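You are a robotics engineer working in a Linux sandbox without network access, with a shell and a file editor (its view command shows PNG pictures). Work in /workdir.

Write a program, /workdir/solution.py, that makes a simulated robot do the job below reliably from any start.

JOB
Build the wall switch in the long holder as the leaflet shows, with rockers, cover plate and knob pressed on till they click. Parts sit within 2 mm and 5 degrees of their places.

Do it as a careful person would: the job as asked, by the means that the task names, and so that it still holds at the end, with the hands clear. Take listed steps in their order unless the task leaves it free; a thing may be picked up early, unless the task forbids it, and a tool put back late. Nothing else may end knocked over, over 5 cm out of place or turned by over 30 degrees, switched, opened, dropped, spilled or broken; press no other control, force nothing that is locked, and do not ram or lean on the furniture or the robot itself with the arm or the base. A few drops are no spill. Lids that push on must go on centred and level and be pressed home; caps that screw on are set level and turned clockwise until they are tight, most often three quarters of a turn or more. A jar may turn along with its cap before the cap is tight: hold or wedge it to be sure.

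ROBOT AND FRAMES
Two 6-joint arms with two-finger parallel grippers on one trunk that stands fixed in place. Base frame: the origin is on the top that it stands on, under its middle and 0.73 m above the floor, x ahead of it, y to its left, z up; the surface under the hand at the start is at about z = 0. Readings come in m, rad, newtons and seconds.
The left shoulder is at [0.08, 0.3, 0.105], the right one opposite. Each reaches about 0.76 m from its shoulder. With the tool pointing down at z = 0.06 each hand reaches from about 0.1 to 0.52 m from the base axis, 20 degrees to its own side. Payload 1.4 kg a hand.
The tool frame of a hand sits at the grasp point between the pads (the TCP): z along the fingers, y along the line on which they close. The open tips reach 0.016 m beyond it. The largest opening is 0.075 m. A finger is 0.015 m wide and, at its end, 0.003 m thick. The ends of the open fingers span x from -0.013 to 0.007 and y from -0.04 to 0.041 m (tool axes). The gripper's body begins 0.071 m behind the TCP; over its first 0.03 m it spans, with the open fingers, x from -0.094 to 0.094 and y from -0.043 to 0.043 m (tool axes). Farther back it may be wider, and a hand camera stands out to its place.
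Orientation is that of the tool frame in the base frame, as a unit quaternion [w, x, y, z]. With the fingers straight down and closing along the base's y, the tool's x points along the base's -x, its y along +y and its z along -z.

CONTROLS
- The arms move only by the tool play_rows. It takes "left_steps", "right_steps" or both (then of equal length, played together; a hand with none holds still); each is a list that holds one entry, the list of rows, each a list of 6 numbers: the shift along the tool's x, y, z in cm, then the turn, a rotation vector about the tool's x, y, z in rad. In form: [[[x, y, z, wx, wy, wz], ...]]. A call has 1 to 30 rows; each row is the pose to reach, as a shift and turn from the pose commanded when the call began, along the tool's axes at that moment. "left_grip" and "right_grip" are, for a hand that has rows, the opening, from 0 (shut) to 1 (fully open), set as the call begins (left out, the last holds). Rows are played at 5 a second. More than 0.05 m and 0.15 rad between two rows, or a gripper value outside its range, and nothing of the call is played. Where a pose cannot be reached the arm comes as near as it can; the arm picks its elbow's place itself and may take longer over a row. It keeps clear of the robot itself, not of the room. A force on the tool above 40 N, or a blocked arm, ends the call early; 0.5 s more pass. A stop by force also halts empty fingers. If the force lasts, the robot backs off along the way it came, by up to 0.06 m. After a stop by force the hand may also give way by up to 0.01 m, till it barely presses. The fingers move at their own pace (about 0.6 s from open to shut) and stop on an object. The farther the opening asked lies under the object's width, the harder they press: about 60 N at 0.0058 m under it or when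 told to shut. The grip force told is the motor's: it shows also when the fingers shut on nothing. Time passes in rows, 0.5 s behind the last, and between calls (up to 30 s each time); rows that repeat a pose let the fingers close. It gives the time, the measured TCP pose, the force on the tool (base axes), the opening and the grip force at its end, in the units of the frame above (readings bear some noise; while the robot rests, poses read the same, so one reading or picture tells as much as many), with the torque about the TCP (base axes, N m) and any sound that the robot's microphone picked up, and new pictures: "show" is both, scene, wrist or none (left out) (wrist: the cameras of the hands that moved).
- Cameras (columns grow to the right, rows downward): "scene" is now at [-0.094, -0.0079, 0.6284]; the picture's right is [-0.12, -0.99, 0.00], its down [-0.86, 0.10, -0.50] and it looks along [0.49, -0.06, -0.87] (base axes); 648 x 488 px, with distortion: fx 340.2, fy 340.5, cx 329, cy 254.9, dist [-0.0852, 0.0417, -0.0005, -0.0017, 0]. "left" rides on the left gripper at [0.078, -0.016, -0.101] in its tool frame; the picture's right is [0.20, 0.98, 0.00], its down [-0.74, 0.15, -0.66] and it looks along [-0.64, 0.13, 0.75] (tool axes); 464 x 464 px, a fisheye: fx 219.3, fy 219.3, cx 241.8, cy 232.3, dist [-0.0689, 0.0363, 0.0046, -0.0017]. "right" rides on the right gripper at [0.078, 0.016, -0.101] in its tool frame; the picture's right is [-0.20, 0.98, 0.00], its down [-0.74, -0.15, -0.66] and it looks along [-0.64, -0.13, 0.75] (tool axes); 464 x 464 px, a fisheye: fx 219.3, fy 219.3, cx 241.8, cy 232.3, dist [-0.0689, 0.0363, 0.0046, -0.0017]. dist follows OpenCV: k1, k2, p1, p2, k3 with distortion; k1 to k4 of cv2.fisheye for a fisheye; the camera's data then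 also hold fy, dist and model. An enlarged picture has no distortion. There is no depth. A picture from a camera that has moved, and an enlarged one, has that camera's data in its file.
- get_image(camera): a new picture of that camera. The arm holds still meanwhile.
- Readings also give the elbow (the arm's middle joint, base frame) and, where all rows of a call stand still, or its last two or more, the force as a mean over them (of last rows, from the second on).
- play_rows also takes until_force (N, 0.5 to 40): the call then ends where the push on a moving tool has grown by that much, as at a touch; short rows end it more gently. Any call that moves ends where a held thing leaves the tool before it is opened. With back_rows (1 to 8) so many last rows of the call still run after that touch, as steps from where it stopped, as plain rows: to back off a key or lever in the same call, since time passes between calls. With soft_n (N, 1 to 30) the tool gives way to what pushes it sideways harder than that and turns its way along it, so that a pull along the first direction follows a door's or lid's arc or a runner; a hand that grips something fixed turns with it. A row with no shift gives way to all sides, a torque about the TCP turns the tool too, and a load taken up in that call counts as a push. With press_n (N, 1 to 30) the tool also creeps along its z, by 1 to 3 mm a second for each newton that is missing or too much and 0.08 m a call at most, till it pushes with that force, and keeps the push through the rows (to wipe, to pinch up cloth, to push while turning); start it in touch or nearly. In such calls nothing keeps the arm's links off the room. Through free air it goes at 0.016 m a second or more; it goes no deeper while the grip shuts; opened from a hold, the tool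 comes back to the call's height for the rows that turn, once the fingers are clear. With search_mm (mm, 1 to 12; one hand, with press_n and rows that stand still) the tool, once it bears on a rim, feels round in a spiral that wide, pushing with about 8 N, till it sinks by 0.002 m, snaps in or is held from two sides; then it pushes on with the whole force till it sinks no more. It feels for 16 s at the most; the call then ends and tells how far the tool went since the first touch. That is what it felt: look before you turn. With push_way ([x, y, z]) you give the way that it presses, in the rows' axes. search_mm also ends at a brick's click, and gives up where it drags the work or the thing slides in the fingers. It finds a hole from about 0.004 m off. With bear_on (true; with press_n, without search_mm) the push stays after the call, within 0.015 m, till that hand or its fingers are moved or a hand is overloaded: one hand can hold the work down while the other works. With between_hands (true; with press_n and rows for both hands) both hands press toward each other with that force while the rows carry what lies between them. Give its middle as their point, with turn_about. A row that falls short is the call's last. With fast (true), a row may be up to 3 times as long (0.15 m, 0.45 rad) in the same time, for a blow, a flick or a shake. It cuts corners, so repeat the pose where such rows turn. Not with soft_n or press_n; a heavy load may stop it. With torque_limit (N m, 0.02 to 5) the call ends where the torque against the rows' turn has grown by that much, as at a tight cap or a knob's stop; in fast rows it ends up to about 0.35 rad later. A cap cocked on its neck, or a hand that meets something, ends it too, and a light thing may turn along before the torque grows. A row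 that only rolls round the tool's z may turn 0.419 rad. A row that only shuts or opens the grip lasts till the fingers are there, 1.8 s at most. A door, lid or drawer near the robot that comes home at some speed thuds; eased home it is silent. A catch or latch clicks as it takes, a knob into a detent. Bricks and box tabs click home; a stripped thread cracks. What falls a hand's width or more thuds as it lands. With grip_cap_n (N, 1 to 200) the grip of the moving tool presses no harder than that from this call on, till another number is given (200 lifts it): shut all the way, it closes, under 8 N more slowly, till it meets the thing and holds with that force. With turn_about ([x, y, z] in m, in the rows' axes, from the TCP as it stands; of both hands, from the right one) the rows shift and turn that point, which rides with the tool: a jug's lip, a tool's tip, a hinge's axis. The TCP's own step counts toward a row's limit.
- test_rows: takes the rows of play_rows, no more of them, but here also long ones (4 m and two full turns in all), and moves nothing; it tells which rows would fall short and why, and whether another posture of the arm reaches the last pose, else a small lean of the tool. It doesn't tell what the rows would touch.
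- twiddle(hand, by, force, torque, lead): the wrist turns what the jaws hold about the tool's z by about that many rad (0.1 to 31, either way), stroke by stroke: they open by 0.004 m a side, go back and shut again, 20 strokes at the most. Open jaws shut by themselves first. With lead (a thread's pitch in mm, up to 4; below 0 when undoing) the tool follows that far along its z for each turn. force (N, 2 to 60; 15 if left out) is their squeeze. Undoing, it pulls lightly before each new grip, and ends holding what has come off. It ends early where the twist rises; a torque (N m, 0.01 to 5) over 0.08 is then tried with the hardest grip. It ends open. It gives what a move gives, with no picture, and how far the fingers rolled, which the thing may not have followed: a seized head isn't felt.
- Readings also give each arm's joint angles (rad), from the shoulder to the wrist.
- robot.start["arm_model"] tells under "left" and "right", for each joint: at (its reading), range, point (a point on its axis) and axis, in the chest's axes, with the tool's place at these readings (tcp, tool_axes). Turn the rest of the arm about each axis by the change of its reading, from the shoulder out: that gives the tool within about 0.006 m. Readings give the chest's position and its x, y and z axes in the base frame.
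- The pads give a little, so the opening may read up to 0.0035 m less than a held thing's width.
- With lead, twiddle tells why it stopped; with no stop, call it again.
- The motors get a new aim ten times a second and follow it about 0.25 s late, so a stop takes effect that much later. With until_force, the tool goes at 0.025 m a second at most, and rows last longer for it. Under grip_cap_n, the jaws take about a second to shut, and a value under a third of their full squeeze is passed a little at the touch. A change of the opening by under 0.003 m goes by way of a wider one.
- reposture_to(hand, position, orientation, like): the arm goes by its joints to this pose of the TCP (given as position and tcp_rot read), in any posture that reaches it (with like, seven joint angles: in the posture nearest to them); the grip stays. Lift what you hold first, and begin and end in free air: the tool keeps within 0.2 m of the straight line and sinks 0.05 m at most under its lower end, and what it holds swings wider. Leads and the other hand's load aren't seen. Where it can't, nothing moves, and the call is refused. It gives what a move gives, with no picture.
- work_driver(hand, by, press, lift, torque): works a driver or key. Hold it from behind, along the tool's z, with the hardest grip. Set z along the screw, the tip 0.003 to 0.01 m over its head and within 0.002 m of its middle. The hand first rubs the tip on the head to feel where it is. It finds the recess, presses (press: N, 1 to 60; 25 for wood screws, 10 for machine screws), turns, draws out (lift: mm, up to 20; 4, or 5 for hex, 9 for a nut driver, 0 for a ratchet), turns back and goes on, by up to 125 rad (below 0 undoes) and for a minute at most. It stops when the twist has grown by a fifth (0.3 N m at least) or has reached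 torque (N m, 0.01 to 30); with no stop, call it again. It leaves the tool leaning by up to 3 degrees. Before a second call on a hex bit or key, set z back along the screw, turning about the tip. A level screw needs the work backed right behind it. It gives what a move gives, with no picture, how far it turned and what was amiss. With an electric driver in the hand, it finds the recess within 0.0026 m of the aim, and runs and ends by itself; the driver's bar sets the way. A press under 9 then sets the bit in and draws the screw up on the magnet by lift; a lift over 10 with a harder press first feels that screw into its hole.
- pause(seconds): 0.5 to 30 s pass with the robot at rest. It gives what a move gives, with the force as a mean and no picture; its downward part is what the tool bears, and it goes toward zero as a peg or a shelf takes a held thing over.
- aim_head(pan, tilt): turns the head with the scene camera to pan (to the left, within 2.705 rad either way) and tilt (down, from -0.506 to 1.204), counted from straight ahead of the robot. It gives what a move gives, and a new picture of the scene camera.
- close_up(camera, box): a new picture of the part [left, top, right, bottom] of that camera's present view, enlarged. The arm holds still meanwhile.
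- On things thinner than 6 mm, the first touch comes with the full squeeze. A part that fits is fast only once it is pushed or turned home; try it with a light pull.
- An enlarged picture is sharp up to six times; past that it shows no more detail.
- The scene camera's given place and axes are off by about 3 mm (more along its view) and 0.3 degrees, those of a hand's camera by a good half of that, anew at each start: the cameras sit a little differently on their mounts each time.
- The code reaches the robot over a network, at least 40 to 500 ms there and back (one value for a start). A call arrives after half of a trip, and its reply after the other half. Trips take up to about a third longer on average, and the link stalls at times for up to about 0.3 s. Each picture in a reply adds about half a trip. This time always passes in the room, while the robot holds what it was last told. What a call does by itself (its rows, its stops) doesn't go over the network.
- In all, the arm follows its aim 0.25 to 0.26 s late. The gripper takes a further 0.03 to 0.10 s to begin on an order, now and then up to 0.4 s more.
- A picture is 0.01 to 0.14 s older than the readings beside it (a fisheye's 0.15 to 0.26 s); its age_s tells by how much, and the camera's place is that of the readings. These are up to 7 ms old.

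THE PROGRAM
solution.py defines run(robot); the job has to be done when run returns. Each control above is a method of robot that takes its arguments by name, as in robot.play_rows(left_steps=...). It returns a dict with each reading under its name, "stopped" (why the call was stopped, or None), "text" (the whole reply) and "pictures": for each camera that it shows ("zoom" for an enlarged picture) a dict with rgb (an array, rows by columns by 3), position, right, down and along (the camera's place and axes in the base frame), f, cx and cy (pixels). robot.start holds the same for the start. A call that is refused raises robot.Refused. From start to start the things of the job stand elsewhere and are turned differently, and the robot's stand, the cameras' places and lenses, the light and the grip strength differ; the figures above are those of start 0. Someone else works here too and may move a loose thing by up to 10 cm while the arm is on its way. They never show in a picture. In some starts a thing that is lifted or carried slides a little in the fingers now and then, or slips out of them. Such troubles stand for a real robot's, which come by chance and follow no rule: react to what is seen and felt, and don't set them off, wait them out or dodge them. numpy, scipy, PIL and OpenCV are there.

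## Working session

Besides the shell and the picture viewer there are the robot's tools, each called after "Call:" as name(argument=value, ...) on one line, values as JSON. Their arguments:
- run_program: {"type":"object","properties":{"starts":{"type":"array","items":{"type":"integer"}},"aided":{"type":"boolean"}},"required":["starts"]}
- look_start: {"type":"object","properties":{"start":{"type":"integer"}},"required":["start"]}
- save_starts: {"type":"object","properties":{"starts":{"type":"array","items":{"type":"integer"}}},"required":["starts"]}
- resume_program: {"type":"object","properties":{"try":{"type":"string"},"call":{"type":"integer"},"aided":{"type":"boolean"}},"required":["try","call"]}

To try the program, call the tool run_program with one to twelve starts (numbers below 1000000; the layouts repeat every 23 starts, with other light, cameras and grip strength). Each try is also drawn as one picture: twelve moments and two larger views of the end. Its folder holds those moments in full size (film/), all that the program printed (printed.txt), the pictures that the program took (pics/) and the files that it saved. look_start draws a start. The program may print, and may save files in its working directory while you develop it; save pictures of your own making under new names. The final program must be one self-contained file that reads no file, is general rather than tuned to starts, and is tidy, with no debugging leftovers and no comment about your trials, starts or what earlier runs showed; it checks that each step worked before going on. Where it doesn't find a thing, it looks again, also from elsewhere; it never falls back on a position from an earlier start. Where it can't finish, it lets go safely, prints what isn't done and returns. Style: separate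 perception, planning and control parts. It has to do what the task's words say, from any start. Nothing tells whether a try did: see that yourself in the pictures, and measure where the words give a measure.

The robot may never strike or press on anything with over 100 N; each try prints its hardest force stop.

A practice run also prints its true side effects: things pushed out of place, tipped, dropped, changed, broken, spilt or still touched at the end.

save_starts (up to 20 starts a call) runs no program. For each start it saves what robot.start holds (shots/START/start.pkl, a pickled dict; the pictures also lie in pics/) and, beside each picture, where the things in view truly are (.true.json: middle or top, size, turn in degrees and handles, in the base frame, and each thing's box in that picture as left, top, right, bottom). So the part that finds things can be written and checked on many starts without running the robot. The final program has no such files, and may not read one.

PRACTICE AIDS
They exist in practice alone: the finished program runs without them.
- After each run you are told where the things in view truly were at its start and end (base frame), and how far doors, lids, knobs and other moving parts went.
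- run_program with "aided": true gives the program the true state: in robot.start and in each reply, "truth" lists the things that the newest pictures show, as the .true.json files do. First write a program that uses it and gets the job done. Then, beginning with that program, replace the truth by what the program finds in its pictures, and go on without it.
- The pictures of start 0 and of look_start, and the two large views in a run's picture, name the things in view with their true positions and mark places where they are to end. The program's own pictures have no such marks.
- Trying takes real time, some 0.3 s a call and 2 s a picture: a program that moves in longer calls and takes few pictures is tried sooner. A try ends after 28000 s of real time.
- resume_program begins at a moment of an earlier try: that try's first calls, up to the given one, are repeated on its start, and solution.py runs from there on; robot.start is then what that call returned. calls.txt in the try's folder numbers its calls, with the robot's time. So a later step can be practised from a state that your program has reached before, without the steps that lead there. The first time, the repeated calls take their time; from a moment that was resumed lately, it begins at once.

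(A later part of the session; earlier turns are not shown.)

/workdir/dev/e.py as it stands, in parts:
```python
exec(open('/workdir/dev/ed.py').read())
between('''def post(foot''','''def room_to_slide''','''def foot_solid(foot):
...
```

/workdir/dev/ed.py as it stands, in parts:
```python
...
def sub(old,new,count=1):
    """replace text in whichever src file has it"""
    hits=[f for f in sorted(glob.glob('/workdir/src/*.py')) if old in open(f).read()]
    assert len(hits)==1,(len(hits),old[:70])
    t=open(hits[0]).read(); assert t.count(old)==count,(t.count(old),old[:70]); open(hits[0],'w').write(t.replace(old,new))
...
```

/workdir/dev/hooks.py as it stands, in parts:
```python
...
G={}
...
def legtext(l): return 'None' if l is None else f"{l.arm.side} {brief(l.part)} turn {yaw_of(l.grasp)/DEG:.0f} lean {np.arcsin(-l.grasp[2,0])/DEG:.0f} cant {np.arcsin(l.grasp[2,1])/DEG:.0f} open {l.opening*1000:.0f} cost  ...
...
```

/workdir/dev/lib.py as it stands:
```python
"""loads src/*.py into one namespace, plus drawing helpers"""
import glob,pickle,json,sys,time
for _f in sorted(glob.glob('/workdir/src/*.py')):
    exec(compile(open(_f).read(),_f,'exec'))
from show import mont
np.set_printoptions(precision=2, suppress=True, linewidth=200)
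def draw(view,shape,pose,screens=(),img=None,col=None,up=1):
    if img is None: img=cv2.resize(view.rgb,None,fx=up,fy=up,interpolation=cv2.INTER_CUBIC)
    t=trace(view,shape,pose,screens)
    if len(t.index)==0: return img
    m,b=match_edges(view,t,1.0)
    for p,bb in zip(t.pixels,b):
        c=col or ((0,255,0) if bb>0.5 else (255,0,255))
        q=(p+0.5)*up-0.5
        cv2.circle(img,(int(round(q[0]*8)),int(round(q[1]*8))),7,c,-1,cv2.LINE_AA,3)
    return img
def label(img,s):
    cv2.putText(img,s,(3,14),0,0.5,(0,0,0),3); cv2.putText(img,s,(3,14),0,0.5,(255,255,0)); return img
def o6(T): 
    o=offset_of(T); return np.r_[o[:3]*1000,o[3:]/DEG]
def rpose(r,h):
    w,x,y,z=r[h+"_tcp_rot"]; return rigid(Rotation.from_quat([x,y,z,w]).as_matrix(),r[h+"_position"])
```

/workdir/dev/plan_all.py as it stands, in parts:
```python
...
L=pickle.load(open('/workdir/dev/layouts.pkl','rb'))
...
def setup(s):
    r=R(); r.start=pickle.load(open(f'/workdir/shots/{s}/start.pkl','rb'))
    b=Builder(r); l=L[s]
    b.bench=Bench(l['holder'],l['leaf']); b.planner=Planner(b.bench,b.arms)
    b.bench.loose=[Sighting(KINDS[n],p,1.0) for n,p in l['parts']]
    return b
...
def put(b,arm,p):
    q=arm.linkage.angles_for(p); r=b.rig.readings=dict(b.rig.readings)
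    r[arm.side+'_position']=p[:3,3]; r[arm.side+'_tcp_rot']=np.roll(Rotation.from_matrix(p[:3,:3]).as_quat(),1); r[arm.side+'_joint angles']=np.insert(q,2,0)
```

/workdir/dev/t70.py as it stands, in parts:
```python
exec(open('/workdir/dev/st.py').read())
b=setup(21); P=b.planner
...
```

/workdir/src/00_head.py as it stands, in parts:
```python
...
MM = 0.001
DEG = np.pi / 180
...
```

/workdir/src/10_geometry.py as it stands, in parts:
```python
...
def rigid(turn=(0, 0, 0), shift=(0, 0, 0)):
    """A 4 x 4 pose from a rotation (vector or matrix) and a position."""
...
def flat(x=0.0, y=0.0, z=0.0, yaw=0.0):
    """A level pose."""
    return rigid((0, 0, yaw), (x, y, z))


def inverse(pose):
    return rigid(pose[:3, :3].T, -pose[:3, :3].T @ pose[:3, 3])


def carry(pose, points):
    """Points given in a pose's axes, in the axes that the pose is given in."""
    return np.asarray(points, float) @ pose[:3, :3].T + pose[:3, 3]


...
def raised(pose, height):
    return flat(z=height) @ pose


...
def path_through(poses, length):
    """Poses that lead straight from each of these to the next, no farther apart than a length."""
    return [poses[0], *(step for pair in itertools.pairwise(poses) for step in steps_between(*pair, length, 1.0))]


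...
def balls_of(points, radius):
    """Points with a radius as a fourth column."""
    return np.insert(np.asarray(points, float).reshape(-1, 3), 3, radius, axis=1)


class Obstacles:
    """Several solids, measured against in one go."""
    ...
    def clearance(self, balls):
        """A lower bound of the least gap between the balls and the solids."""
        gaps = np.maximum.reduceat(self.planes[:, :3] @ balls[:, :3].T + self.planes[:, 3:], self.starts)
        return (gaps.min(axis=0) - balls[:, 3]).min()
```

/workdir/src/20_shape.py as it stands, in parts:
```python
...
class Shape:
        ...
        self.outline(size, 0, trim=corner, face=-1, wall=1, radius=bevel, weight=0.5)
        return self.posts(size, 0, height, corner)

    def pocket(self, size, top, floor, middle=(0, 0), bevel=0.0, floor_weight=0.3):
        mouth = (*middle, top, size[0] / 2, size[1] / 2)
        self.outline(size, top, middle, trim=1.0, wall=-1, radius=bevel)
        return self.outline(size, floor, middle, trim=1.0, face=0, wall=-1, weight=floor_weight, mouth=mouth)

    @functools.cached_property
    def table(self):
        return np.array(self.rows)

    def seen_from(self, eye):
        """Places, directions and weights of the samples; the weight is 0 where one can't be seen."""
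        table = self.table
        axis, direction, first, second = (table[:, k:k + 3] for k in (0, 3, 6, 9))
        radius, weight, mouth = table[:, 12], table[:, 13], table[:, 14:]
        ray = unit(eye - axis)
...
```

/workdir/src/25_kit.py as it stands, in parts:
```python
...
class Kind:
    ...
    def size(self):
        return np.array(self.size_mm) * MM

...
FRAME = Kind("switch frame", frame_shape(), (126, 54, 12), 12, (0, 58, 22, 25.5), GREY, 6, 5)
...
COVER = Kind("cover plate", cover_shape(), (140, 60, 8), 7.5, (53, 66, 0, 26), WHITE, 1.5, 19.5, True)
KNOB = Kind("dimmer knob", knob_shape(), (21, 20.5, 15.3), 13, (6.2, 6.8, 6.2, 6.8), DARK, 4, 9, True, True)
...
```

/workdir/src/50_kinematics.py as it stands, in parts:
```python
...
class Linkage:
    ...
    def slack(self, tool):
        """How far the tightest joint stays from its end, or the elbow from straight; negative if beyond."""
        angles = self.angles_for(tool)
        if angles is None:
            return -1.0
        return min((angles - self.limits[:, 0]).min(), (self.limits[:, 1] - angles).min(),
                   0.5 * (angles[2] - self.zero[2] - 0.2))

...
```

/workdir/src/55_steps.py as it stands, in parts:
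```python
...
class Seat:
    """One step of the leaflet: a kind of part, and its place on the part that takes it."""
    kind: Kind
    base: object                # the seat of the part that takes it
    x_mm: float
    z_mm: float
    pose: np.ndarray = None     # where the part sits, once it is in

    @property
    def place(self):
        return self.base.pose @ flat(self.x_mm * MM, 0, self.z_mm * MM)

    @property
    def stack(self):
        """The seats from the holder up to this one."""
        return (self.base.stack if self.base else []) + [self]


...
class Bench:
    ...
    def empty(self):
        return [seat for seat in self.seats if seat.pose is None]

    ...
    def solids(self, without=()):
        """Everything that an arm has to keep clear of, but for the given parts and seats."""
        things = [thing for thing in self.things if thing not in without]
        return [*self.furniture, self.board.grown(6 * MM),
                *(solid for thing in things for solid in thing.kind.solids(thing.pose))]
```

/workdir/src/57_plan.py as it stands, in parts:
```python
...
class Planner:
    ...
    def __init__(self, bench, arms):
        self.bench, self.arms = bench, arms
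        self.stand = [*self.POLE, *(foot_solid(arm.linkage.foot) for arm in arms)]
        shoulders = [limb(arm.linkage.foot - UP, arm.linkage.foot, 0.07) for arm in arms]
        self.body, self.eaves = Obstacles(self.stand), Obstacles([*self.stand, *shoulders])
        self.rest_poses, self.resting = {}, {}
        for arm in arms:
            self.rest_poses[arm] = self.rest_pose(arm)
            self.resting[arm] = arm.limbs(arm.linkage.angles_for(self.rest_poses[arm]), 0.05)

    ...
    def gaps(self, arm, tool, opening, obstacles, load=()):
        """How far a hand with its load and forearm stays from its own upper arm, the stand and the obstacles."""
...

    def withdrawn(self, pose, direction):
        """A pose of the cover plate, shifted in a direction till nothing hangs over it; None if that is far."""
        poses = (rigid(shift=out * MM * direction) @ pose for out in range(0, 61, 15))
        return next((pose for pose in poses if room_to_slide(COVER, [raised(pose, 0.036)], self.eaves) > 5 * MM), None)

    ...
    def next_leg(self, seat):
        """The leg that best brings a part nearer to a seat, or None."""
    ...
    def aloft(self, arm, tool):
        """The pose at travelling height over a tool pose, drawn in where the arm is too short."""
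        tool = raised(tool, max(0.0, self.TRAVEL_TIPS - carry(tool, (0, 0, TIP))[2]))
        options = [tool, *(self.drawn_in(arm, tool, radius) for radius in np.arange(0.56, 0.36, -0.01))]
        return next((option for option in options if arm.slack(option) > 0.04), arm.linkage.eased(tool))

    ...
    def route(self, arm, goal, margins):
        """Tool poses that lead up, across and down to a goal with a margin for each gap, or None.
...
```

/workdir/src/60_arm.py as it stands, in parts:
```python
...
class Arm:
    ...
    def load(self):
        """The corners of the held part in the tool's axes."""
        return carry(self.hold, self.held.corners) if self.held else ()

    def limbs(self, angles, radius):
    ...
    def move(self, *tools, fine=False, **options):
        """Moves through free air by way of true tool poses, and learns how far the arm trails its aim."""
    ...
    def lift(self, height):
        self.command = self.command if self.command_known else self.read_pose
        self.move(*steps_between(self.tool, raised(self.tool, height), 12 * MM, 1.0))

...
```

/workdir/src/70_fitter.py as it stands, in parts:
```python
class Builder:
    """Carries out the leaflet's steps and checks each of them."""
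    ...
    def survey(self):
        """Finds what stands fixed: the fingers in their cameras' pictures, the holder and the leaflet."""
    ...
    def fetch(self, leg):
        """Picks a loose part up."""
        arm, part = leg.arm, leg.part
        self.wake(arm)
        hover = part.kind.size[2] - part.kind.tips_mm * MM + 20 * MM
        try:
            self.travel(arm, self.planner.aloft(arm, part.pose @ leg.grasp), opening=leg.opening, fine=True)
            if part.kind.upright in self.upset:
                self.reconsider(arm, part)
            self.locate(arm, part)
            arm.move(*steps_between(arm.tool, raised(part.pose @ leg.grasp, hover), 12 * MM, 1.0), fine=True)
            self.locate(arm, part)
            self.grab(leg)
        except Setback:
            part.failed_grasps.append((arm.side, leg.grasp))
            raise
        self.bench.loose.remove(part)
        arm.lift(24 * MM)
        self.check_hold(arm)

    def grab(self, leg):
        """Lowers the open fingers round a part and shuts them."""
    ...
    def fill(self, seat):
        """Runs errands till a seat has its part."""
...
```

View /workdir/dev/m.png

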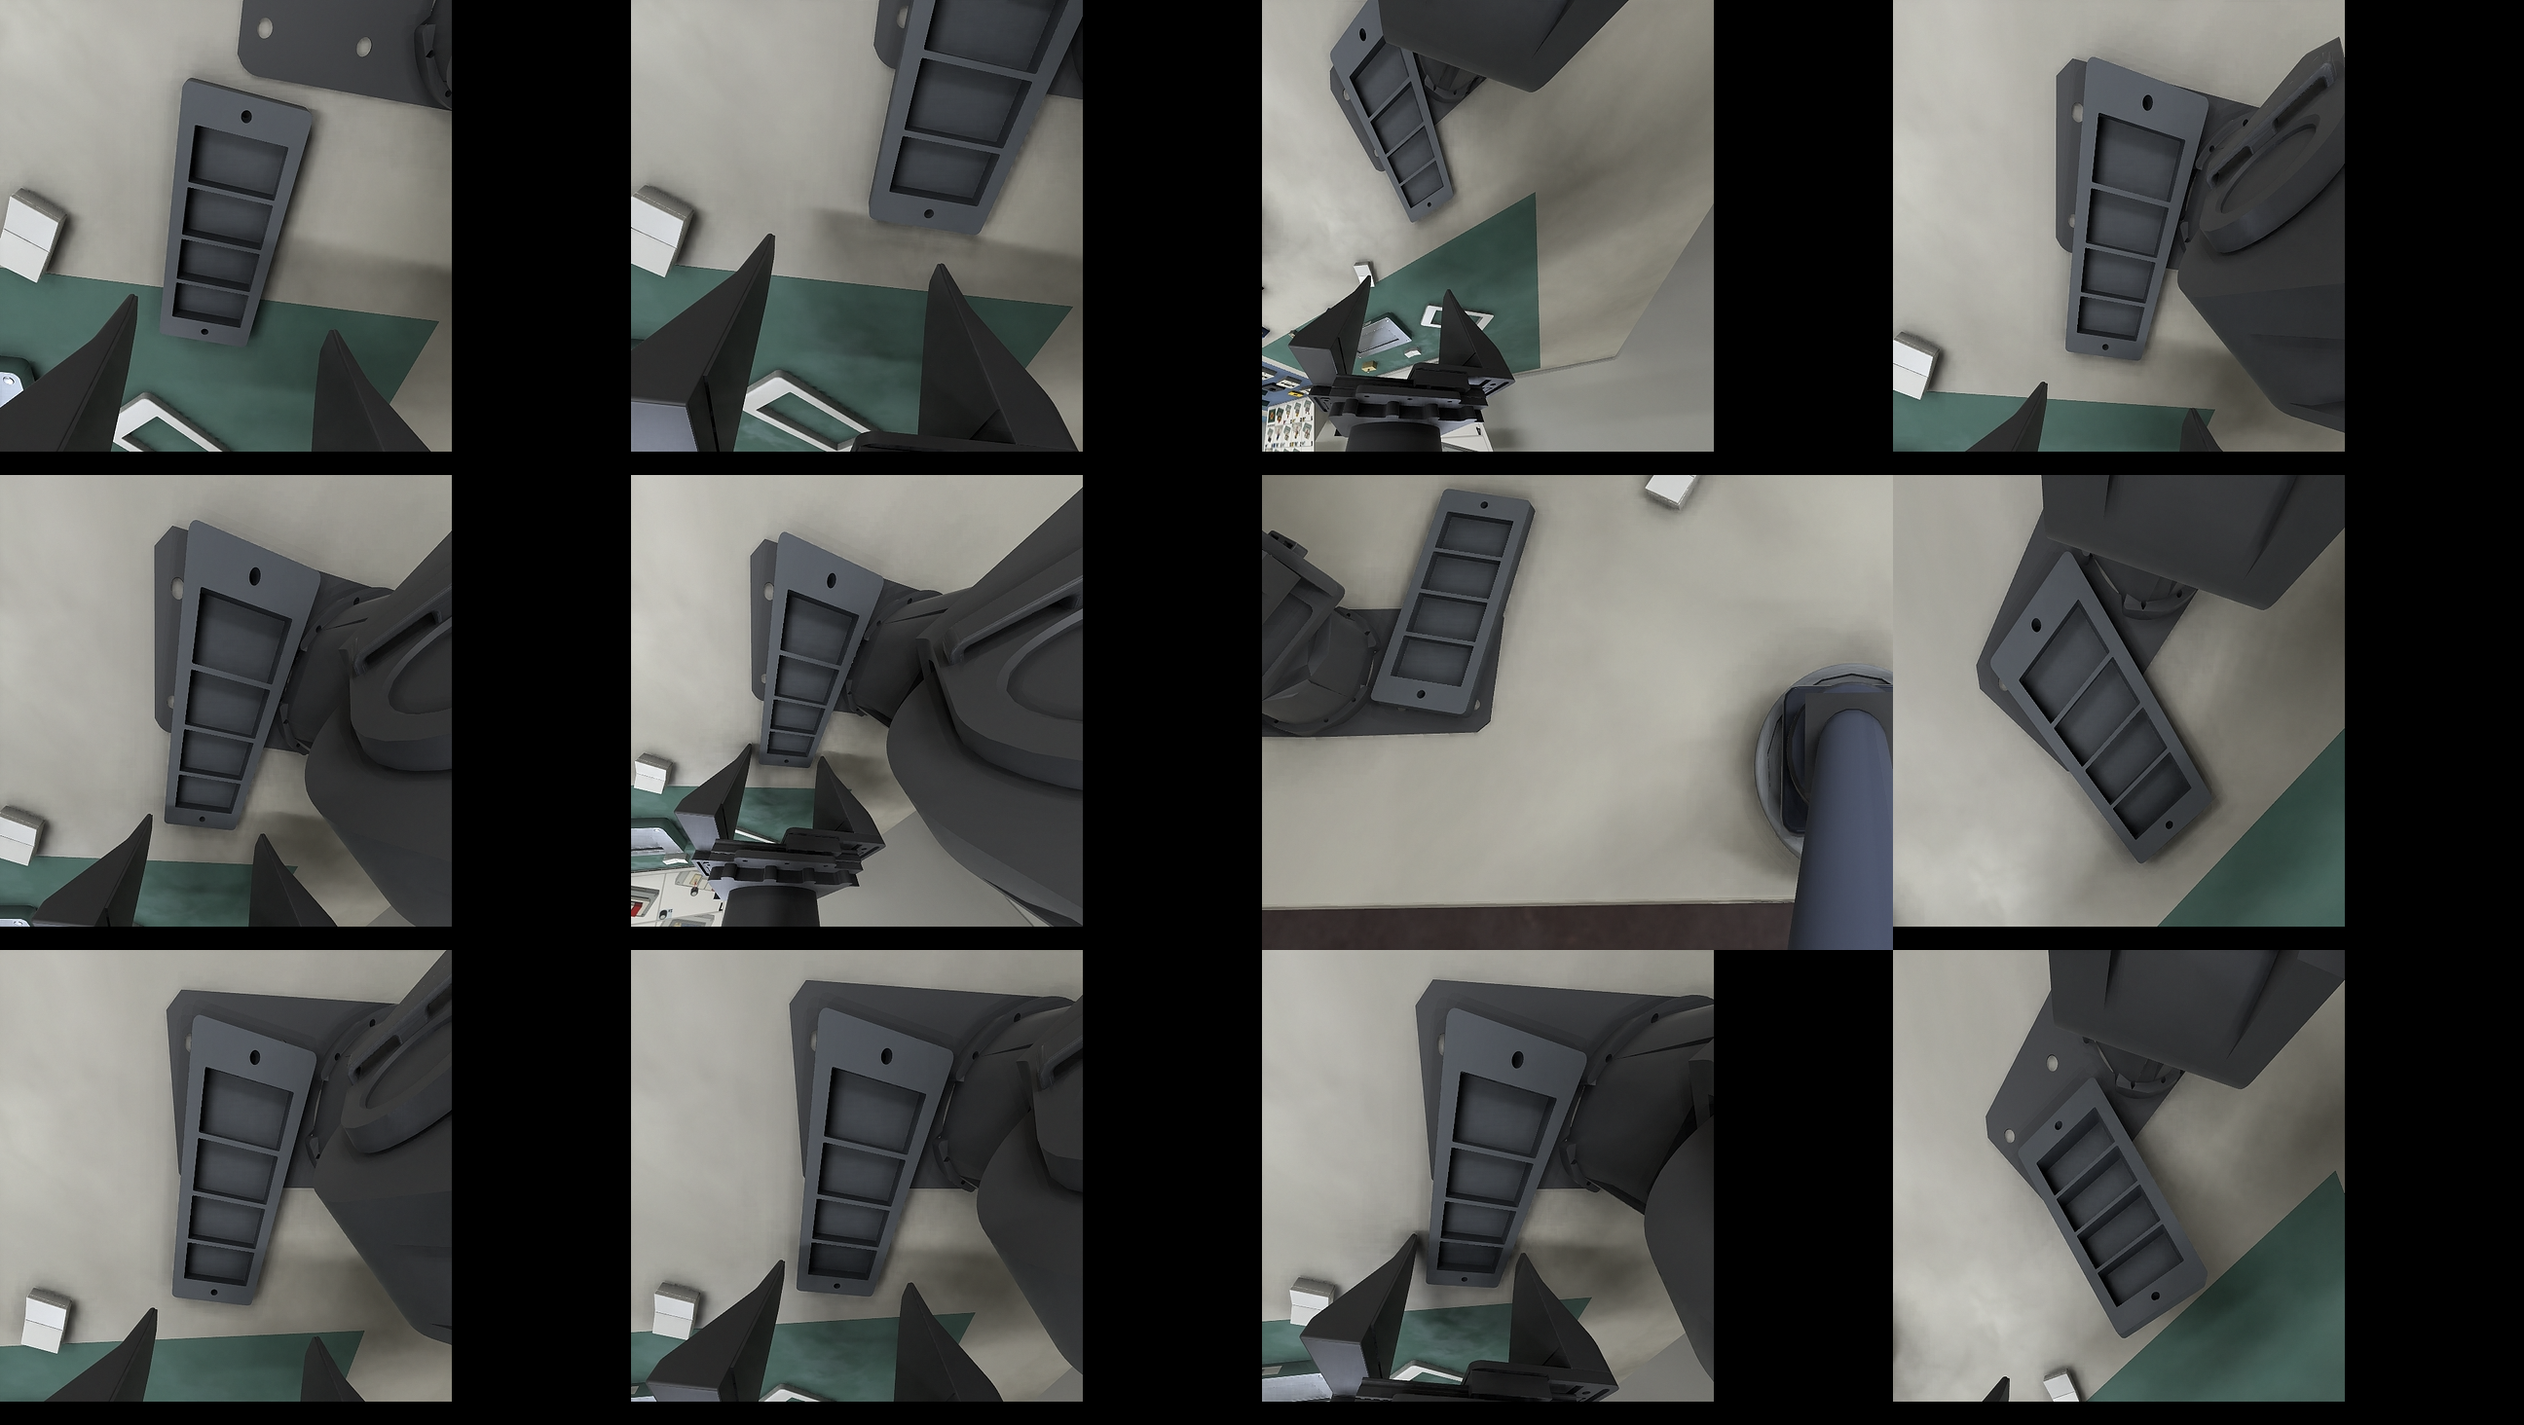

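```bash
cd /workdir && cat dev/ed.py dev/st.py dev/build.py && cat dev/hooks.py | head -120
```

```text
import glob
def sub(old,new,count=1):
    """replace text in whichever src file has it"""
    hits=[f for f in sorted(glob.glob('/workdir/src/*.py')) if old in open(f).read()]
    assert len(hits)==1,(len(hits),old[:70])
    t=open(hits[0]).read(); assert t.count(old)==count,(t.count(old),old[:70]); open(hits[0],'w').write(t.replace(old,new))
def between(start,end,new):
    """replace from start up to (not including) end"""
    hits=[f for f in sorted(glob.glob('/workdir/src/*.py')) if start in open(f).read()]
    assert len(hits)==1,(len(hits),start)
    t=open(hits[0]).read(); assert t.count(start)==1,start; i=t.index(start); j=t.index(end,i+1) if end else len(t)
    open(hits[0],'w').write(t[:i]+new+t[j:])
"""load a saved state: b=state(run,n)"""
__name__='x'
exec(open('/workdir/dev/plan_all.py').read())
class Up(pickle.Unpickler):
    def persistent_load(s,i): return None if i=='spy' else eval(i[1:])
def state(run,n):
    b=Up(open(f'/workdir/runs/{run}/state/{n}.pkl','rb')).load()
    f=open(f'/workdir/runs/{run}/rec.pkl','rb')
    try:
        while True:
            r=pickle.load(f)
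            if r['n']>n: break
            b.rig.readings=r['read']
    except EOFError: pass
    b.planner=Planner(b.bench,b.arms)
    return b
"""python build.py [final|debug] -> solution.py"""
import glob,sys
parts=[open(f).read().strip('\n') for f in sorted(glob.glob('/workdir/src/*.py'))]
text='\n\n\n'.join(parts)+'\n'
mode=sys.argv[1] if len(sys.argv)>1 else 'debug'
if mode!='final':
    text+=f'\n\nimport sys; sys.path.insert(0,"/workdir/dev")\nexec(compile(open("/workdir/dev/hooks.py").read(),"hooks.py","exec"))\nOPT={dict(a.split("=",1) for a in sys.argv[2:])!r}\n'
open('/workdir/solution.py','w').write(text); print(mode,text.count('\n'),'lines')
# debugging hooks, exec'd at the end of the program's namespace
import pickle, time, os, functools, traceback
np.set_printoptions(precision=2, suppress=True, linewidth=220)
STD=('clock','left_','right_','chest','head','left joints','right joints')
G={}
def o6(T):
    o=offset_of(T) if np.ndim(T)==2 else T; return np.r_[o[:3]*1000,o[3:]/DEG]
def log(*a): print(G['S'].n,G['S'].last['clock'],*a,file=G['log'],flush=True)
class Spy:
    def __init__(s,robot):
        s._r=robot; s.start=robot.start; s.Refused=robot.Refused; s.n=0; s.last=robot.start; s.truth={}; s.rec=open('rec.pkl','wb'); os.makedirs('dbg',exist_ok=True); s.f=open('calls.log','w')
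    def __getattr__(s,name):
        if name.startswith('__'): raise AttributeError(name)
        def call(**kw):
            try: r=getattr(s._r,name)(**kw)
            finally: s.n+=1
            if 'left_position' in r: s.last=r
            if r.get('truth'): s.truth=r['truth']
            extra=[l for l in r['text'].split('\n') if not l.startswith(STD)] if name not in('close_up','get_image') else []
            a={k:(f"{len(v[0])}x{np.round(v[0][-1],2).tolist()}" if k.endswith('steps') else np.round(v,2).tolist() if not isinstance(v,str) else v) for k,v in kw.items()}
            h='left' if 'left_steps' in kw else 'right' if 'right_steps' in kw else None
            print(s.n,s.last['clock'],name,a,(r[h+'_position'],r[h+'_wrist_force'],r[h+'_grip_width'],r[h+'_joint angles']) if h and name=='play_rows' else '',extra,file=s.f,flush=True)
            if (extra or r.get('stopped')) and name=='play_rows': log('   #',r.get('stopped') or '',' | '.join(extra)[:200])
            return r
        return call
def draw(view,shape,pose,screens,img):
    t=trace(view,shape,pose,screens)
    if len(t.index):
        for p,b in zip(t.pixels,match_edges(view,t,1.0)[1]): cv2.circle(img,(int(round(p[0]*8)),int(round(p[1]*8))),6,(0,255,0) if b>0.5 else (255,0,255),-1,cv2.LINE_AA,3)
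    return img
def dump(view): cv2.imwrite(f"dbg/{G['S'].n:03d}.jpg",cv2.putText(view.dbg.copy(),str(G['S'].n),(3,14),0,.5,(255,255,0))[...,::-1],[1,80])
def canvas(view):
    if not hasattr(view,'dbg'): view.dbg=view.rgb.copy()
    return view.dbg
NAMES={id(k.shape):k.name for k in (HOLDER,FRAME,BODY,DIMMER,SLIDER,RED_ROCKER,COVER,KNOB)}; NAMES[id(LEAFLET)]='leaflet'
_seek=seek_shape
def seek_shape(view,shape,exp,sure,reach,screens=(),*a,**k):
    f=_seek(view,shape,exp,sure,reach,screens,*a,**k); G.setdefault('sup',[]).append(round(float(f.support),2)); G['fit']=f; G['view']=view
    draw(view,shape,f.pose,screens,canvas(view)); dump(view)
    what=[(NAMES.get(id(m[0])),m[1]) for m in shape.members] if isinstance(shape,Group) else NAMES.get(id(shape),'fingers')
    pickle.dump(dict(n=G['S'].n,tag=G.get('tag'),what=what,exp=exp,sure=sure,reach=reach,screens=[(s.planes.astype('f4'),m) for s,m in screens],a=a,pose=f.pose,info=f.information,support=f.support,cam=view.pose,
        read={k:v for k,v in G['S'].last.items() if k.startswith(('left_','right_'))}),G['S'].rec); G['S'].rec.flush()
    return f
_find=find_parts
def find_parts(view,kinds,*a,**k):
    t=time.process_time(); r=_find(view,kinds,*a,**k); canvas(view)
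    for p in r: draw(view,p.kind.shape,inverse(view.pose)@p.pose,(),view.dbg)
    dump(view); log('   find',[brief(p) for p in r][:6]); return r
_tum=find_tumbled
def find_tumbled(view,kind,point,half,others,screens,*a,**k):
    t=time.process_time(); R=_tum(view,kind,point,half,others,screens,*a,**k); r=max(R,key=merit_of,default=None); canvas(view); os.makedirs('tum',exist_ok=True)
    pickle.dump(dict(view={k:v for k,v in view.__dict__.items() if k not in('tone','dbg')},kind=kind.name,point=point,half=half,others=[(o.kind.name,stances(o.kind.upright).index(o.kind),o.pose) for o in others.things],screens=[(s.planes,m) for s,m in screens],truth=G['S'].truth),open(f"tum/{G['S'].n:03d}.pkl",'wb'))
    if r: draw(view,r.kind.shape,inverse(view.pose)@r.pose,(),view.dbg)
    dump(view)
    if r or view.width<500: log('   tumbled','hand' if view.width<500 else 'head',r and brief(r),r and 'merit %.0f'%r.merit,'%.0fs'%(time.process_time()-t),r and 'rival %.0f'%max((p.merit for p in R if not lie_alike(p,r)),default=0))
    return R
def st(k): return ('','/side','/inv','/end')[stances(k.upright).index(k)]
def brief(p): return f"{p.kind.name.split()[-1] if 'rocker' not in p.kind.name else p.kind.upright.name[:3]}{st(p.kind)} {p.pose[0,3]*1000:.0f},{p.pose[1,3]*1000:.0f}{',%.0f'%(yaw_of(p.pose)/DEG) if p.kind.righted else ''}{' z%.0f t%.0f'%(p.pose[2,3]*1000,tilt_of(p.pose)/DEG) if p.perched else ''} {p.support:.2f}"
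def sups(): return G.pop('sup',[])
def hook(cls,name,after=None,before=None):
    if not hasattr(cls,name): return
    f=getattr(cls,name)
    def g(s,*a,**k):
        if before: before(s,*a,**k)
        old=G.get('tag'); G['tag']=name
        try: r=f(s,*a,**k)
        except Setback as e:
            if not getattr(e,'told',0): log('!! SETBACK in',name,':',e,sups()); e.told=1
            raise
        finally: G['tag']=old
        if after: after(s,r,*a,**k)
        return r
    setattr(cls,name,g)
def legtext(l): return 'None' if l is None else f"{l.arm.side} {brief(l.part)} turn {yaw_of(l.grasp)/DEG:.0f} lean {np.arcsin(-l.grasp[2,0])/DEG:.0f} cant {np.arcsin(l.grasp[2,1])/DEG:.0f} open {l.opening*1000:.0f} cost {l.cost:.1f}"+(f" RELAY {o6(l.spot)[[0,1,5]].round()}" if l.spot is not None else '')+(f" STROKE {[o6(w)[[0,1,5]].round().astype(int).tolist() for w in l.stroke.way]} blade {inverse(l.grasp)[0,3]*1000:.0f} part to {o6(l.stroke.goal)[[0,1]].round()} cost {l.stroke.cost:.1f}" if l.stroke else '')
class Pk(pickle.Pickler):
    def persistent_id(s,o):
        if isinstance(o,Spy): return 'spy'
        if isinstance(o,Kind): return 'Kstances(%s)[%d]'%(next(n for n,v in globals().items() if v is o.upright),stances(o.upright).index(o))
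        if isinstance(o,type) and globals().get(o.__name__) is o and o.__module__==Spy.__module__: return 'K'+o.__name__
class Up(pickle.Unpickler):
    def persistent_load(s,i): return G['S'] if i=='spy' else eval(i[1:])
def save(b):
    os.makedirs('state',exist_ok=True)
    for v in b.rig.lenses.values(): v.__dict__.pop('dbg',None)
    keep={k:(v.rgb,v.tone) for k,v in b.rig.lenses.items()}
    for v in b.rig.lenses.values(): v.rgb=v.tone=None
    r=b.rig.readings; b.rig.readings=None
    try: Pk(open(f"state/{G['S'].n}.pkl",'wb')).dump(b)
    finally:
        b.rig.readings=r
        for k,v in b.rig.lenses.items(): v.rgb,v.tone=keep[k]
def truth_of(kind,near):
    T=[t for t in G['S'].truth if t['name']==kind.name]
    return min(((t['centre'],t['yaw'],t['tilt']) for t in T),key=lambda t:np.linalg.norm(t[0]-near[:3,3]),default='')
err=lambda a:o6(a.error.offset(a.angles)).round(1)
hook(Arm,'find_fingers',lambda s,r:log('fingers',s.side,r,s.mount[:3,3]*1000,sups()))
hook(Scout,'find_holder',lambda s,r:log('holder',o6(r)[[0,1,5]]))
hook(Scout,'find_leaflet',lambda s,r,h:log('leaflet',o6(inverse(h)@r)[[0,1,5]],sups()))
hook(Scout,'scan_from_head',lambda s,r,b,*a:log('HEAD SCAN',len(b.loose),[brief(p) for p in b.loose],'missing',[k.name for k in b.missing]))
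hook(Builder,'search',lambda s,r,*a:log('SEARCHED',len(s.bench.loose),'missing',[k.name for k in s.bench.missing]))
hook(Builder,'fill',before=lambda s,seat:(log('==',s.bench.seats.index(seat),seat.kind.name),save(s)))
hook(Builder,'recover',before=lambda s:save(s))
hook(Planner,'next_leg',lambda s,r,seat:log('LEG',legtext(r),'%.1fs'%(time.process_time()-G['t'])),lambda *a:G.update(t=time.process_time()))
hook(Planner,'rest_pose',lambda s,r,a:log('rest',a.side,r[:3,3]))
hook(Builder,'wake',lambda s,r,a:G.get('sup') and log('wake',a.side,'err',err(a),sups()))
hook(Builder,'locate',lambda s,r,a,p,*_:log('  locate',sups(),'miss',o6(inverse(p.pose)@a.tool@inverse(G['leg'].grasp)).round(1),'moved',o6(inverse(G['p0'])@p.pose)[[0,1,5]].round(1),'jump',o6(inverse(G['t0'])@a.tool).round(1)),lambda s,a,p,*_:G.update(t0=a.tool,p0=p.pose))
hook(Builder,'fetch',lambda s,r,l:log('  got',round(l.arm.opening*1000,1),'hold',o6(l.grasp@l.arm.hold).round(1),'err',err(l.arm)),lambda s,l:G.update(leg=l))
hook(Builder,'watch',lambda s,r,l,seat,**k:log('  watch',G['tag'],sups(),'miss',o6(r).round(1),'hold',o6(l.grasp@l.arm.hold).round(1),'jump',o6(inverse(G['t0'])@l.arm.tool).round(1),'Fz',l.arm.reading('wrist_force')[2]),lambda s,l,seat,**k:G.update(t0=l.arm.tool))
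hook(Builder,'push_home',lambda s,r,l,seat,*_:log('  PUSH',seat.kind.name,r))
hook(Builder,'inspect',lambda s,r,a,seat:log('  CONFIRM' if r is not None else '  UNSEEN',seat.kind.name,sups(),o6(r).round(1) if r is not None else '',truth_of(seat.kind,seat.place)))
hook(Builder,'confirm')
hook(Builder,'rake',lambda s,r,*a:log('  RAKED'))
hook(Builder,'glimpse',lambda s,r,a,p:a.held and log('  glimpse',r,sups(),'jump',o6(inverse(G['t1'])@a.tool).round(1)),lambda s,a,p:G.update(t1=a.tool))
hook(Arm,'press',lambda s,r,*a,**k:G.get('tag')=='rake' and log('  touch',o6(s.tool@s.hold).round(1)))
hook(Builder,'hunt',lambda s,r,k,p:log('HUNTED',[brief(q) for q in s.bench.loose if q.kind.upright is k][-1:],'truth',[(t['centre'],t['yaw'],t['tilt']) for t in G['S'].truth if t['name']==k.name]))
hook(Planner,'parking_for',lambda s,r,a:log('  park',st(a.held),o6(r).round(),'lean %.0f'%(lean_of(r@inverse(a.hold))/DEG)))
hook(Builder,'bring',lambda s,r,a,p:log('  bring',sups(),'hold',o6(G['leg'].grasp@a.hold).round(1) if 'leg' in G else ''))
for _n in ('line_up','insert','set_down','advance','survey','finish','grab','look_around','reconsider'): hook(Builder,_n)
hook(Builder,'set_down',lambda s,r,*a:log('  set down',sups()))
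def _route(s,arm,goal,margin,_r=Planner.route):
```

```bash
cd /workdir && export OMP_NUM_THREADS=1 OPENBLAS_NUM_THREADS=1 && cat > /tmp/e1.py <<'EOF'
exec(open('/workdir/dev/ed.py').read())
sub('''        self.body, self.eaves = Obstacles(self.stand), Obstacles([*self.stand, *shoulders])
''','''        self.body, self.shoulders, self.eaves = map(Obstacles, (self.stand, shoulders, self.stand + shoulders))
''')
sub('''    def withdrawn(self, pose, direction):
''','''    def way_out(self, arm):
        """Tool poses that draw a long held part, barely lifted, from under a shoulder; none if it is in the open."""
        things, obstacles = Obstacles(self.bench.solids()), self.obstacles(arm)

        def rooms(tool):
            part = balls_of(carry(tool @ arm.hold, arm.held.footprint), 0)
            return np.array([*(solids.clearance(part) for solids in (self.shoulders, self.body, things)),
                             *self.gaps(arm, tool, arm.opening, obstacles)])

        start = raised(arm.tool, 6 * MM)
        if not arm.held.large or rooms(start)[0] > 12 * MM:
            return []
        least = np.minimum(rooms(start) - 1 * MM, 5 * MM)
        for length, heading in itertools.product(np.arange(1, 10) * 15 * MM, np.arange(24) * 15 * DEG):
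            way = path_through([start, rigid(shift=length * flat(yaw=heading)[:3, 0]) @ start], 10 * MM)
            if rooms(way[-1])[0] > 20 * MM and all((rooms(tool) > least).all() and arm.slack(tool) > 0 for tool in way):
                return way
        return []

    def withdrawn(self, pose, direction):
''')
sub('''        self.bench.loose.remove(part)
        arm.lift(24 * MM)
''','''        self.bench.loose.remove(part)
        if way := self.planner.way_out(arm):
            arm.move(*way)
        arm.lift(24 * MM)
''')
sub('''        """The corners of the held part in the tool's axes."""
        return carry(self.hold, self.held.corners) if self.held else ()
''','''        """Points spread over the held part, in the tool's axes."""
        return carry(self.hold, [*self.held.corners, *self.held.footprint]) if self.held else ()
''')
EOF
python /tmp/e1.py && cat dev/plan_all.py
```

```text
import sys; sys.path.insert(0,'/workdir/dev')
exec(open('/workdir/dev/lib.py').read())
L=pickle.load(open('/workdir/dev/layouts.pkl','rb'))
KINDS={k.name:k for k in (FRAME,BODY,DIMMER,SLIDER,RED_ROCKER,WHITE_ROCKER,COVER,KNOB)}
class R: pass
def setup(s):
    r=R(); r.start=pickle.load(open(f'/workdir/shots/{s}/start.pkl','rb'))
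    b=Builder(r); l=L[s]
    b.bench=Bench(l['holder'],l['leaf']); b.planner=Planner(b.bench,b.arms)
    b.bench.loose=[Sighting(KINDS[n],p,1.0) for n,p in l['parts']]
    return b
def legtext(l): return 'NONE' if l is None else f"{l.arm.side[0]} {l.part.kind.name[-6:]}@{l.part.pose[0,3]*1000:.0f},{l.part.pose[1,3]*1000:.0f} t{yaw_of(l.grasp)/DEG:.0f} ln{np.arcsin(-l.grasp[2,0])/DEG:.0f} o{l.opening*1000:.0f} c{l.cost:.1f}"+(f" RELAY{o6(l.spot)[[0,1,5]].round()}" if l.spot is not None else '')
if __name__=='__main__':
  for s in map(int,sys.argv[1:]) if len(sys.argv)>1 else range(23):
    b=setup(s); out=[]; t=time.time()
    for seat in b.bench.empty:
        for k in range(3):
            leg=b.planner.next_leg(seat)
            if leg is None or leg.cost>1.7: out.append(legtext(leg)+(' '+seat.kind.name if leg is None else ''))
            if leg is None: break
            if leg.spot is None: b.bench.loose.remove(leg.part); break
            leg.part.pose=leg.spot
        seat.pose=seat.place
    print(s,'%.0fs'%(time.time()-t),' | '.join(out),flush=True)
def put(b,arm,p):
    q=arm.linkage.angles_for(p); r=b.rig.readings=dict(b.rig.readings)
    r[arm.side+'_position']=p[:3,3]; r[arm.side+'_tcp_rot']=np.roll(Rotation.from_matrix(p[:3,:3]).as_quat(),1); r[arm.side+'_joint angles']=np.insert(q,2,0)
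```

```bash
cd /workdir && export OMP_NUM_THREADS=1 OPENBLAS_NUM_THREADS=1 && cat > /tmp/e2.py <<'EOF'
exec(open('/workdir/dev/ed.py').read())
sub('''    @property
    def corners(self):''','''    @functools.cached_property
    def corners(self):''')
sub('''    @property
    def footprint(self):''','''    @functools.cached_property
    def footprint(self):''')
EOF
python /tmp/e2.py && cat > dev/t71.py <<'EOF'
exec(open('/workdir/dev/st.py').read())
rng=np.random.default_rng(int(sys.argv[1])); n=0; tot=0
cases=[(3,FRAME,flat(0.087,0.232,0,-4*DEG))]
while len(cases)<14:
    s=int(rng.integers(23)); kind=(FRAME,COVER)[rng.integers(2)]
    p=next(p for nme,p in L[s]['parts'] if nme==kind.name); a=rng.uniform(0,2*np.pi); d=rng.uniform(.04,.1)
    p=flat(d*np.cos(a),d*np.sin(a))@p; pts=carry(p,kind.footprint)[:,:2]; tot+=1
    r=min(np.linalg.norm(pts-(0.06,y),axis=1).min() for y in (.3,-.3))
    if 0.038<r<0.08: cases.append((s,kind,p))
print('share',len(cases)/tot)
for s,kind,p in cases:
    b=setup(s); P=b.planner; part=next(q for q in b.bench.loose if q.kind is kind); part.pose=p
    b.bench.loose=[q for q in b.bench.loose if q is part or (kind is FRAME and Obstacles(kind.solids(p)).clearance(balls_of(q.middle,q.kind.radius))>0) or q.kind is KNOB]
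    seat=next(t for t in b.bench.seats if t.kind is kind)
    for t in b.bench.seats[1:b.bench.seats.index(seat)]: t.pose=t.place
    leg=P.next_leg(seat); pts=carry(p,kind.footprint)[:,:2]; r=min(np.linalg.norm(pts-(0.06,y),axis=1).min() for y in (.3,-.3))
    msg=f"{s} {kind.name} {o6(p)[[0,1,5]].round()} r{r*1000:.0f} {legtext(leg)}"
    if leg and leg.part is part:
        arm=leg.arm; put(b,arm,p@leg.grasp); b.rig.readings[arm.side+'_grip_width']=kind.size[1]; arm.held,arm.hold=kind,inverse(leg.grasp); b.bench.loose.remove(part)
        other=[a for a in b.arms if a is not arm][0]; put(b,other,P.rest_poses[other])
        t=time.time(); way=P.way_out(arm); msg+=f" way {((way[-1]-way[0])[:2,3]*1000).round() if way else None} {time.time()-t:.1f}s"
        if way:
            put(b,arm,raised(way[-1],.024)); goal=P.aloft(arm,(leg.spot if leg.spot is not None else seat.place@leg.turn)@leg.grasp)
            for k,m in enumerate(P.MARGINS):
                if (R_:=P.route(arm,goal,m)):
                    rr=min(np.linalg.norm(carry(t@arm.hold,kind.footprint)[:,:2]-(0.06,y),axis=1).min() for y in (.3,-.3) for t in R_)
                    msg+=f" route m{k} nearest {rr*1000:.0f}"; break
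            else: msg+=' NO ROUTE'
    print(msg,flush=True)
EOF
timeout 550 python dev/t71.py 1
```

```text
share 0.09929078014184398
3 switch frame [ 87. 232.  -4.] r39 l  frame@87,232 t180 ln-0 o70 c8.6 RELAY[100.  80. -60.] way [-30. -52.] 0.1s route m0 nearest 93
6 switch frame [164. 227. 166.] r59 l  frame@164,227 t1 ln-12 o70 c6.3 RELAY[180. -20.  60.] way [58. 16.] 0.1s route m0 nearest 108
13 switch frame [181. 375.  24.] r78 l  frame@181,375 t180 ln-0 o70 c6.5 RELAY[140.   0. -90.] way [30.  0.] 0.0s route m0 nearest 106
3 switch frame [181. 258.  -4.] r61 l  frame@181,258 t180 ln-0 o70 c6.5 RELAY[120.  40. -60.] way [30.  0.] 0.0s route m0 nearest 90
12 switch frame [  79. -208.   23.] r50 l  frame@79,-208 t180 ln-12 o70 c7.6 RELAY[ 60. 120.   0.] way [ 0. 45.] 0.1s route m0 nearest 92
18 switch frame [174. 238. 102.] r75 l  frame@174,238 t0 ln-0 o70 c3.6 way None 0.0s
4 switch frame [ 82. 213. -17.] r50 l  frame@82,213 t180 ln-0 o70 c6.6 RELAY[ 160. -100.    0.] way [-23. -39.] 0.1s route m0 nearest 94
3 switch frame [120. 213.  -4.] r56 l  frame@120,213 t180 ln-0 o70 c5.6 RELAY[120.  40. -60.] way [-15. -26.] 0.0s route m0 nearest 83
18 switch frame [157. 275. 102.] r63 l  frame@157,275 t0 ln-0 o70 c8.6 RELAY[200. -20.  90.] way [30.  0.] 0.0s route m0 nearest 92
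10 cover plate [144. 210.   7.] r69 l  plate@144,210 t180 ln-12 o75 c4.5 RELAY[220.  20.  30.] way [-15. -26.] 0.0s route m0 nearest 93
8 cover plate [170. 234. -19.] r56 l  plate@170,234 t180 ln-0 o75 c6.5 RELAY[220.   0. -90.] way [ 43. -12.] 0.1s route m0 nearest 101
17 cover plate [148. 230.  67.] r78 l  plate@148,230 t180 ln-22 o69 c12.9 RELAY[240. -40.  30.] way [30.  0.] 0.0s route m0 nearest 106
22 switch frame [200. 312. -25.] r73 l  frame@200,312 t180 ln-0 o70 c6.5 RELAY[160. -60. -30.] way [15.  0.] 0.0s route m0 nearest 88
8 cover plate [ 76. 188. -19.] r71 l  plate@76,188 t180 ln-0 o75 c5.9 RELAY[220.   0. -90.] way [-21. -21.] 0.0s route m0 nearest 98
```

```bash
cd /workdir && sed -n 120,200p dev/hooks.py; python dev/build.py debug
```

```text
def _route(s,arm,goal,margin,_r=Planner.route):
    t=time.process_time(); r=_r(s,arm,goal,margin); t=time.process_time()-t
    if r is None or t>1: log('   route',arm.side,goal[:3,3],margin,r and len(r),'%.1fs'%t)
    return r
Planner.route=_route
_run=run
def run(robot):
    G['S']=S=Spy(robot); G['log']=open('log.txt','w'); t=time.time()
    if 'state' in OPT:
        S.n=int(os.path.basename(OPT['state'])[:-4]); old=Up(open(OPT['state'],'rb')).load(); old.rig.readings=S.start; old.bench.__dict__.setdefault("unseen",[]); old.bench.__dict__.setdefault("patience",2)
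        Builder.__init__=lambda s,r:s.__dict__.update(old.__dict__); Builder.survey=lambda s:setattr(s,'planner',Planner(s.bench,s.arms))
    if 'patch' in OPT: exec(open(OPT['patch']).read(),globals())
    try: _run(S)
    except BaseException: log('CRASH',traceback.format_exc()); raise
    log('END real %.0f cpu %.0f'%(time.time()-t,time.process_time()))
debug 2544 lines
```

```bash
cd /workdir && cat > dev/p_first.py <<'EOF'
def _build(s):
    s.survey(); s.fill(s.bench.empty[0])
Builder.build=_build
EOF
python dev/build.py debug patch=/workdir/dev/p_first.py
```

```text
debug 2544 lines
```

Call:
resume_program(try="039_start164", call=31)

```text
start 164: the program crashed; ended at 54 s after 0 calls; force stops 0; side effects: none; picture: runs/040_start164/film.png
truly, at the start (base frame, m): switch frame middle [0.164, 0.203, 0.006], turned -4.0 degrees; switch body middle [0.216, -0.01, 0.01], turned 139.0 degrees; contact slider middle [0.289, -0.183, 0.006], turned 8.0 degrees; switch body middle [0.443, -0.326, 0.01], turned -152.0 degrees; contact slider middle [0.213, -0.158, 0.006], turned 158.0 degrees; switch body middle [0.16, -0.223, 0.01], turned 173.0 degrees; contact slider middle [0.348, -0.145, 0.006], turned 170.0 degrees; dimmer module middle [0.419, -0.106, 0.015], turned -8.0 degrees; red rocker middle [0.09, -0.096, 0.006], turned 174.0 degrees; white rocker middle [0.177, 0.104, 0.006], turned -116.0 degrees; white rocker middle [0.421, 0.048, 0.006], turned 179.0 degrees; cover plate middle [0.356, 0.194, 0.004], turned -132.0 degrees; dimmer knob middle [0.236, -0.201, 0.008], turned -78.0 degrees; contact deck middle [0.37, -0.47, 0.008], turned -85.0 degrees; contact deck middle [0.465, -0.47, 0.008], turned -96.0 degrees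; contact deck middle [0.275, -0.47, 0.008], turned -93.0 degrees
truly, at the end (base frame, m): switch frame middle [0.089, 0.237, 0.006], turned -2.0 degrees; switch body middle [0.216, -0.01, 0.01], turned 139.0 degrees; contact slider middle [0.289, -0.183, 0.006], turned 8.0 degrees; switch body middle [0.443, -0.326, 0.01], turned -152.0 degrees; contact slider middle [0.213, -0.158, 0.006], turned 158.0 degrees; switch body middle [0.16, -0.223, 0.01], turned 173.0 degrees; contact slider middle [0.348, -0.145, 0.006], turned 170.0 degrees; dimmer module middle [0.419, -0.106, 0.015], turned -8.0 degrees; red rocker middle [0.09, -0.096, 0.006], turned 174.0 degrees; white rocker middle [0.177, 0.104, 0.006], turned -116.0 degrees; white rocker middle [0.421, 0.048, 0.006], turned 179.0 degrees; cover plate middle [0.356, 0.194, 0.004], turned -132.0 degrees; dimmer knob middle [0.236, -0.201, 0.008], turned -78.0 degrees; contact deck middle [0.275, -0.47, 0.008], turned -93.0 degrees; rear plate middle [0.275, -0.59, 0.041], turned -86.0 degrees; contact deck middle [0.37, -0.47, 0.008], turned -85.0 degrees
Traceback (most recent call last):
  File "hooks.py", line 132, in run
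    try: _run(S)
         ~~~~^^^
  File "solution.py", line 2531, in run
    builder = Builder(robot)
  File "solution.py", line 2126, in __init__
    self.arms = [Arm(self.rig, side) for side in HANDS]
                 ~~~^^^^^^^^^^^^^^^^
  File "solution.py", line 1816, in __init__
    self.mount = inverse(self.read_pose) @ rig.lenses[side].pose
                                           ~~~~~~~~~~^^^^^^
KeyError: 'left'
```

```bash
cd /workdir && cat > dev/p_first.py <<'EOF'
def _build(s):
    s.survey(); s.fill(s.bench.empty[0])
Builder.build=_build
S=G['S']
if 'left' not in S.start.get('pictures',{}):
    st0=pickle.load(open('/workdir/shots/3/start.pkl','rb'))
    S.start={**{k:st0[k] for k in ('arm_model','chest axes','chest position')},**S.start}
    S.start['pictures']={c:S.get_image(camera=c)['pictures'][c] for c in ('scene','left','right')}
EOF
python dev/build.py debug patch=/workdir/dev/p_first.py
```

```text
debug 2544 lines
```

Call:
resume_program(try="039_start164", call=31)

```text
start 164: the program ran to its end; ended at 199 s after 74 calls; force stops 0; side effects: none; picture: runs/041_start164/film.png
truly, at the start (base frame, m): switch frame middle [0.164, 0.203, 0.006], turned -4.0 degrees; switch body middle [0.216, -0.01, 0.01], turned 139.0 degrees; contact slider middle [0.289, -0.183, 0.006], turned 8.0 degrees; switch body middle [0.443, -0.326, 0.01], turned -152.0 degrees; contact slider middle [0.213, -0.158, 0.006], turned 158.0 degrees; switch body middle [0.16, -0.223, 0.01], turned 173.0 degrees; contact slider middle [0.348, -0.145, 0.006], turned 170.0 degrees; dimmer module middle [0.419, -0.106, 0.015], turned -8.0 degrees; red rocker middle [0.09, -0.096, 0.006], turned 174.0 degrees; white rocker middle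 [0.177, 0.104, 0.006], turned -116.0 degrees; white rocker middle [0.421, 0.048, 0.006], turned 179.0 degrees; cover plate middle [0.356, 0.194, 0.004], turned -132.0 degrees; dimmer knob middle [0.236, -0.201, 0.008], turned -78.0 degrees; contact deck middle [0.37, -0.47, 0.008], turned -85.0 degrees; contact deck middle [0.465, -0.47, 0.008], turned -96.0 degrees; contact deck middle [0.275, -0.47, 0.008], turned -93.0 degrees
truly, at the end (base frame, m): switch frame middle [0.315, -0.005, 0.017], turned -90.0 degrees; switch body middle [0.216, -0.01, 0.01], turned 139.0 degrees; contact slider middle [0.289, -0.183, 0.006], turned 8.0 degrees; switch body middle [0.443, -0.326, 0.01], turned -152.0 degrees; contact slider middle [0.213, -0.158, 0.006], turned 158.0 degrees; switch body middle [0.16, -0.223, 0.01], turned 173.0 degrees; contact slider middle [0.348, -0.145, 0.006], turned 170.0 degrees; dimmer module middle [0.419, -0.106, 0.015], turned -8.0 degrees; red rocker middle [0.09, -0.096, 0.006], turned 174.0 degrees; white rocker middle [0.177, 0.104, 0.006], turned -116.0 degrees; white rocker middle [0.421, 0.048, 0.006], turned 179.0 degrees; cover plate middle [0.356, 0.194, 0.004], turned -132.0 degrees; dimmer knob middle [0.236, -0.201, 0.008], turned -78.0 degrees; contact deck middle [0.275, -0.47, 0.008], turned -93.0 degrees; rear plate middle [0.275, -0.59, 0.041], turned -86.0 degrees; contact deck middle [0.37, -0.47, 0.008], turned -85.0 degrees
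Not fitted: switch body, switch body, switch body, dimmer module, contact slider, contact slider, contact slider, red rocker, white rocker, white rocker, cover plate, dimmer knob
```

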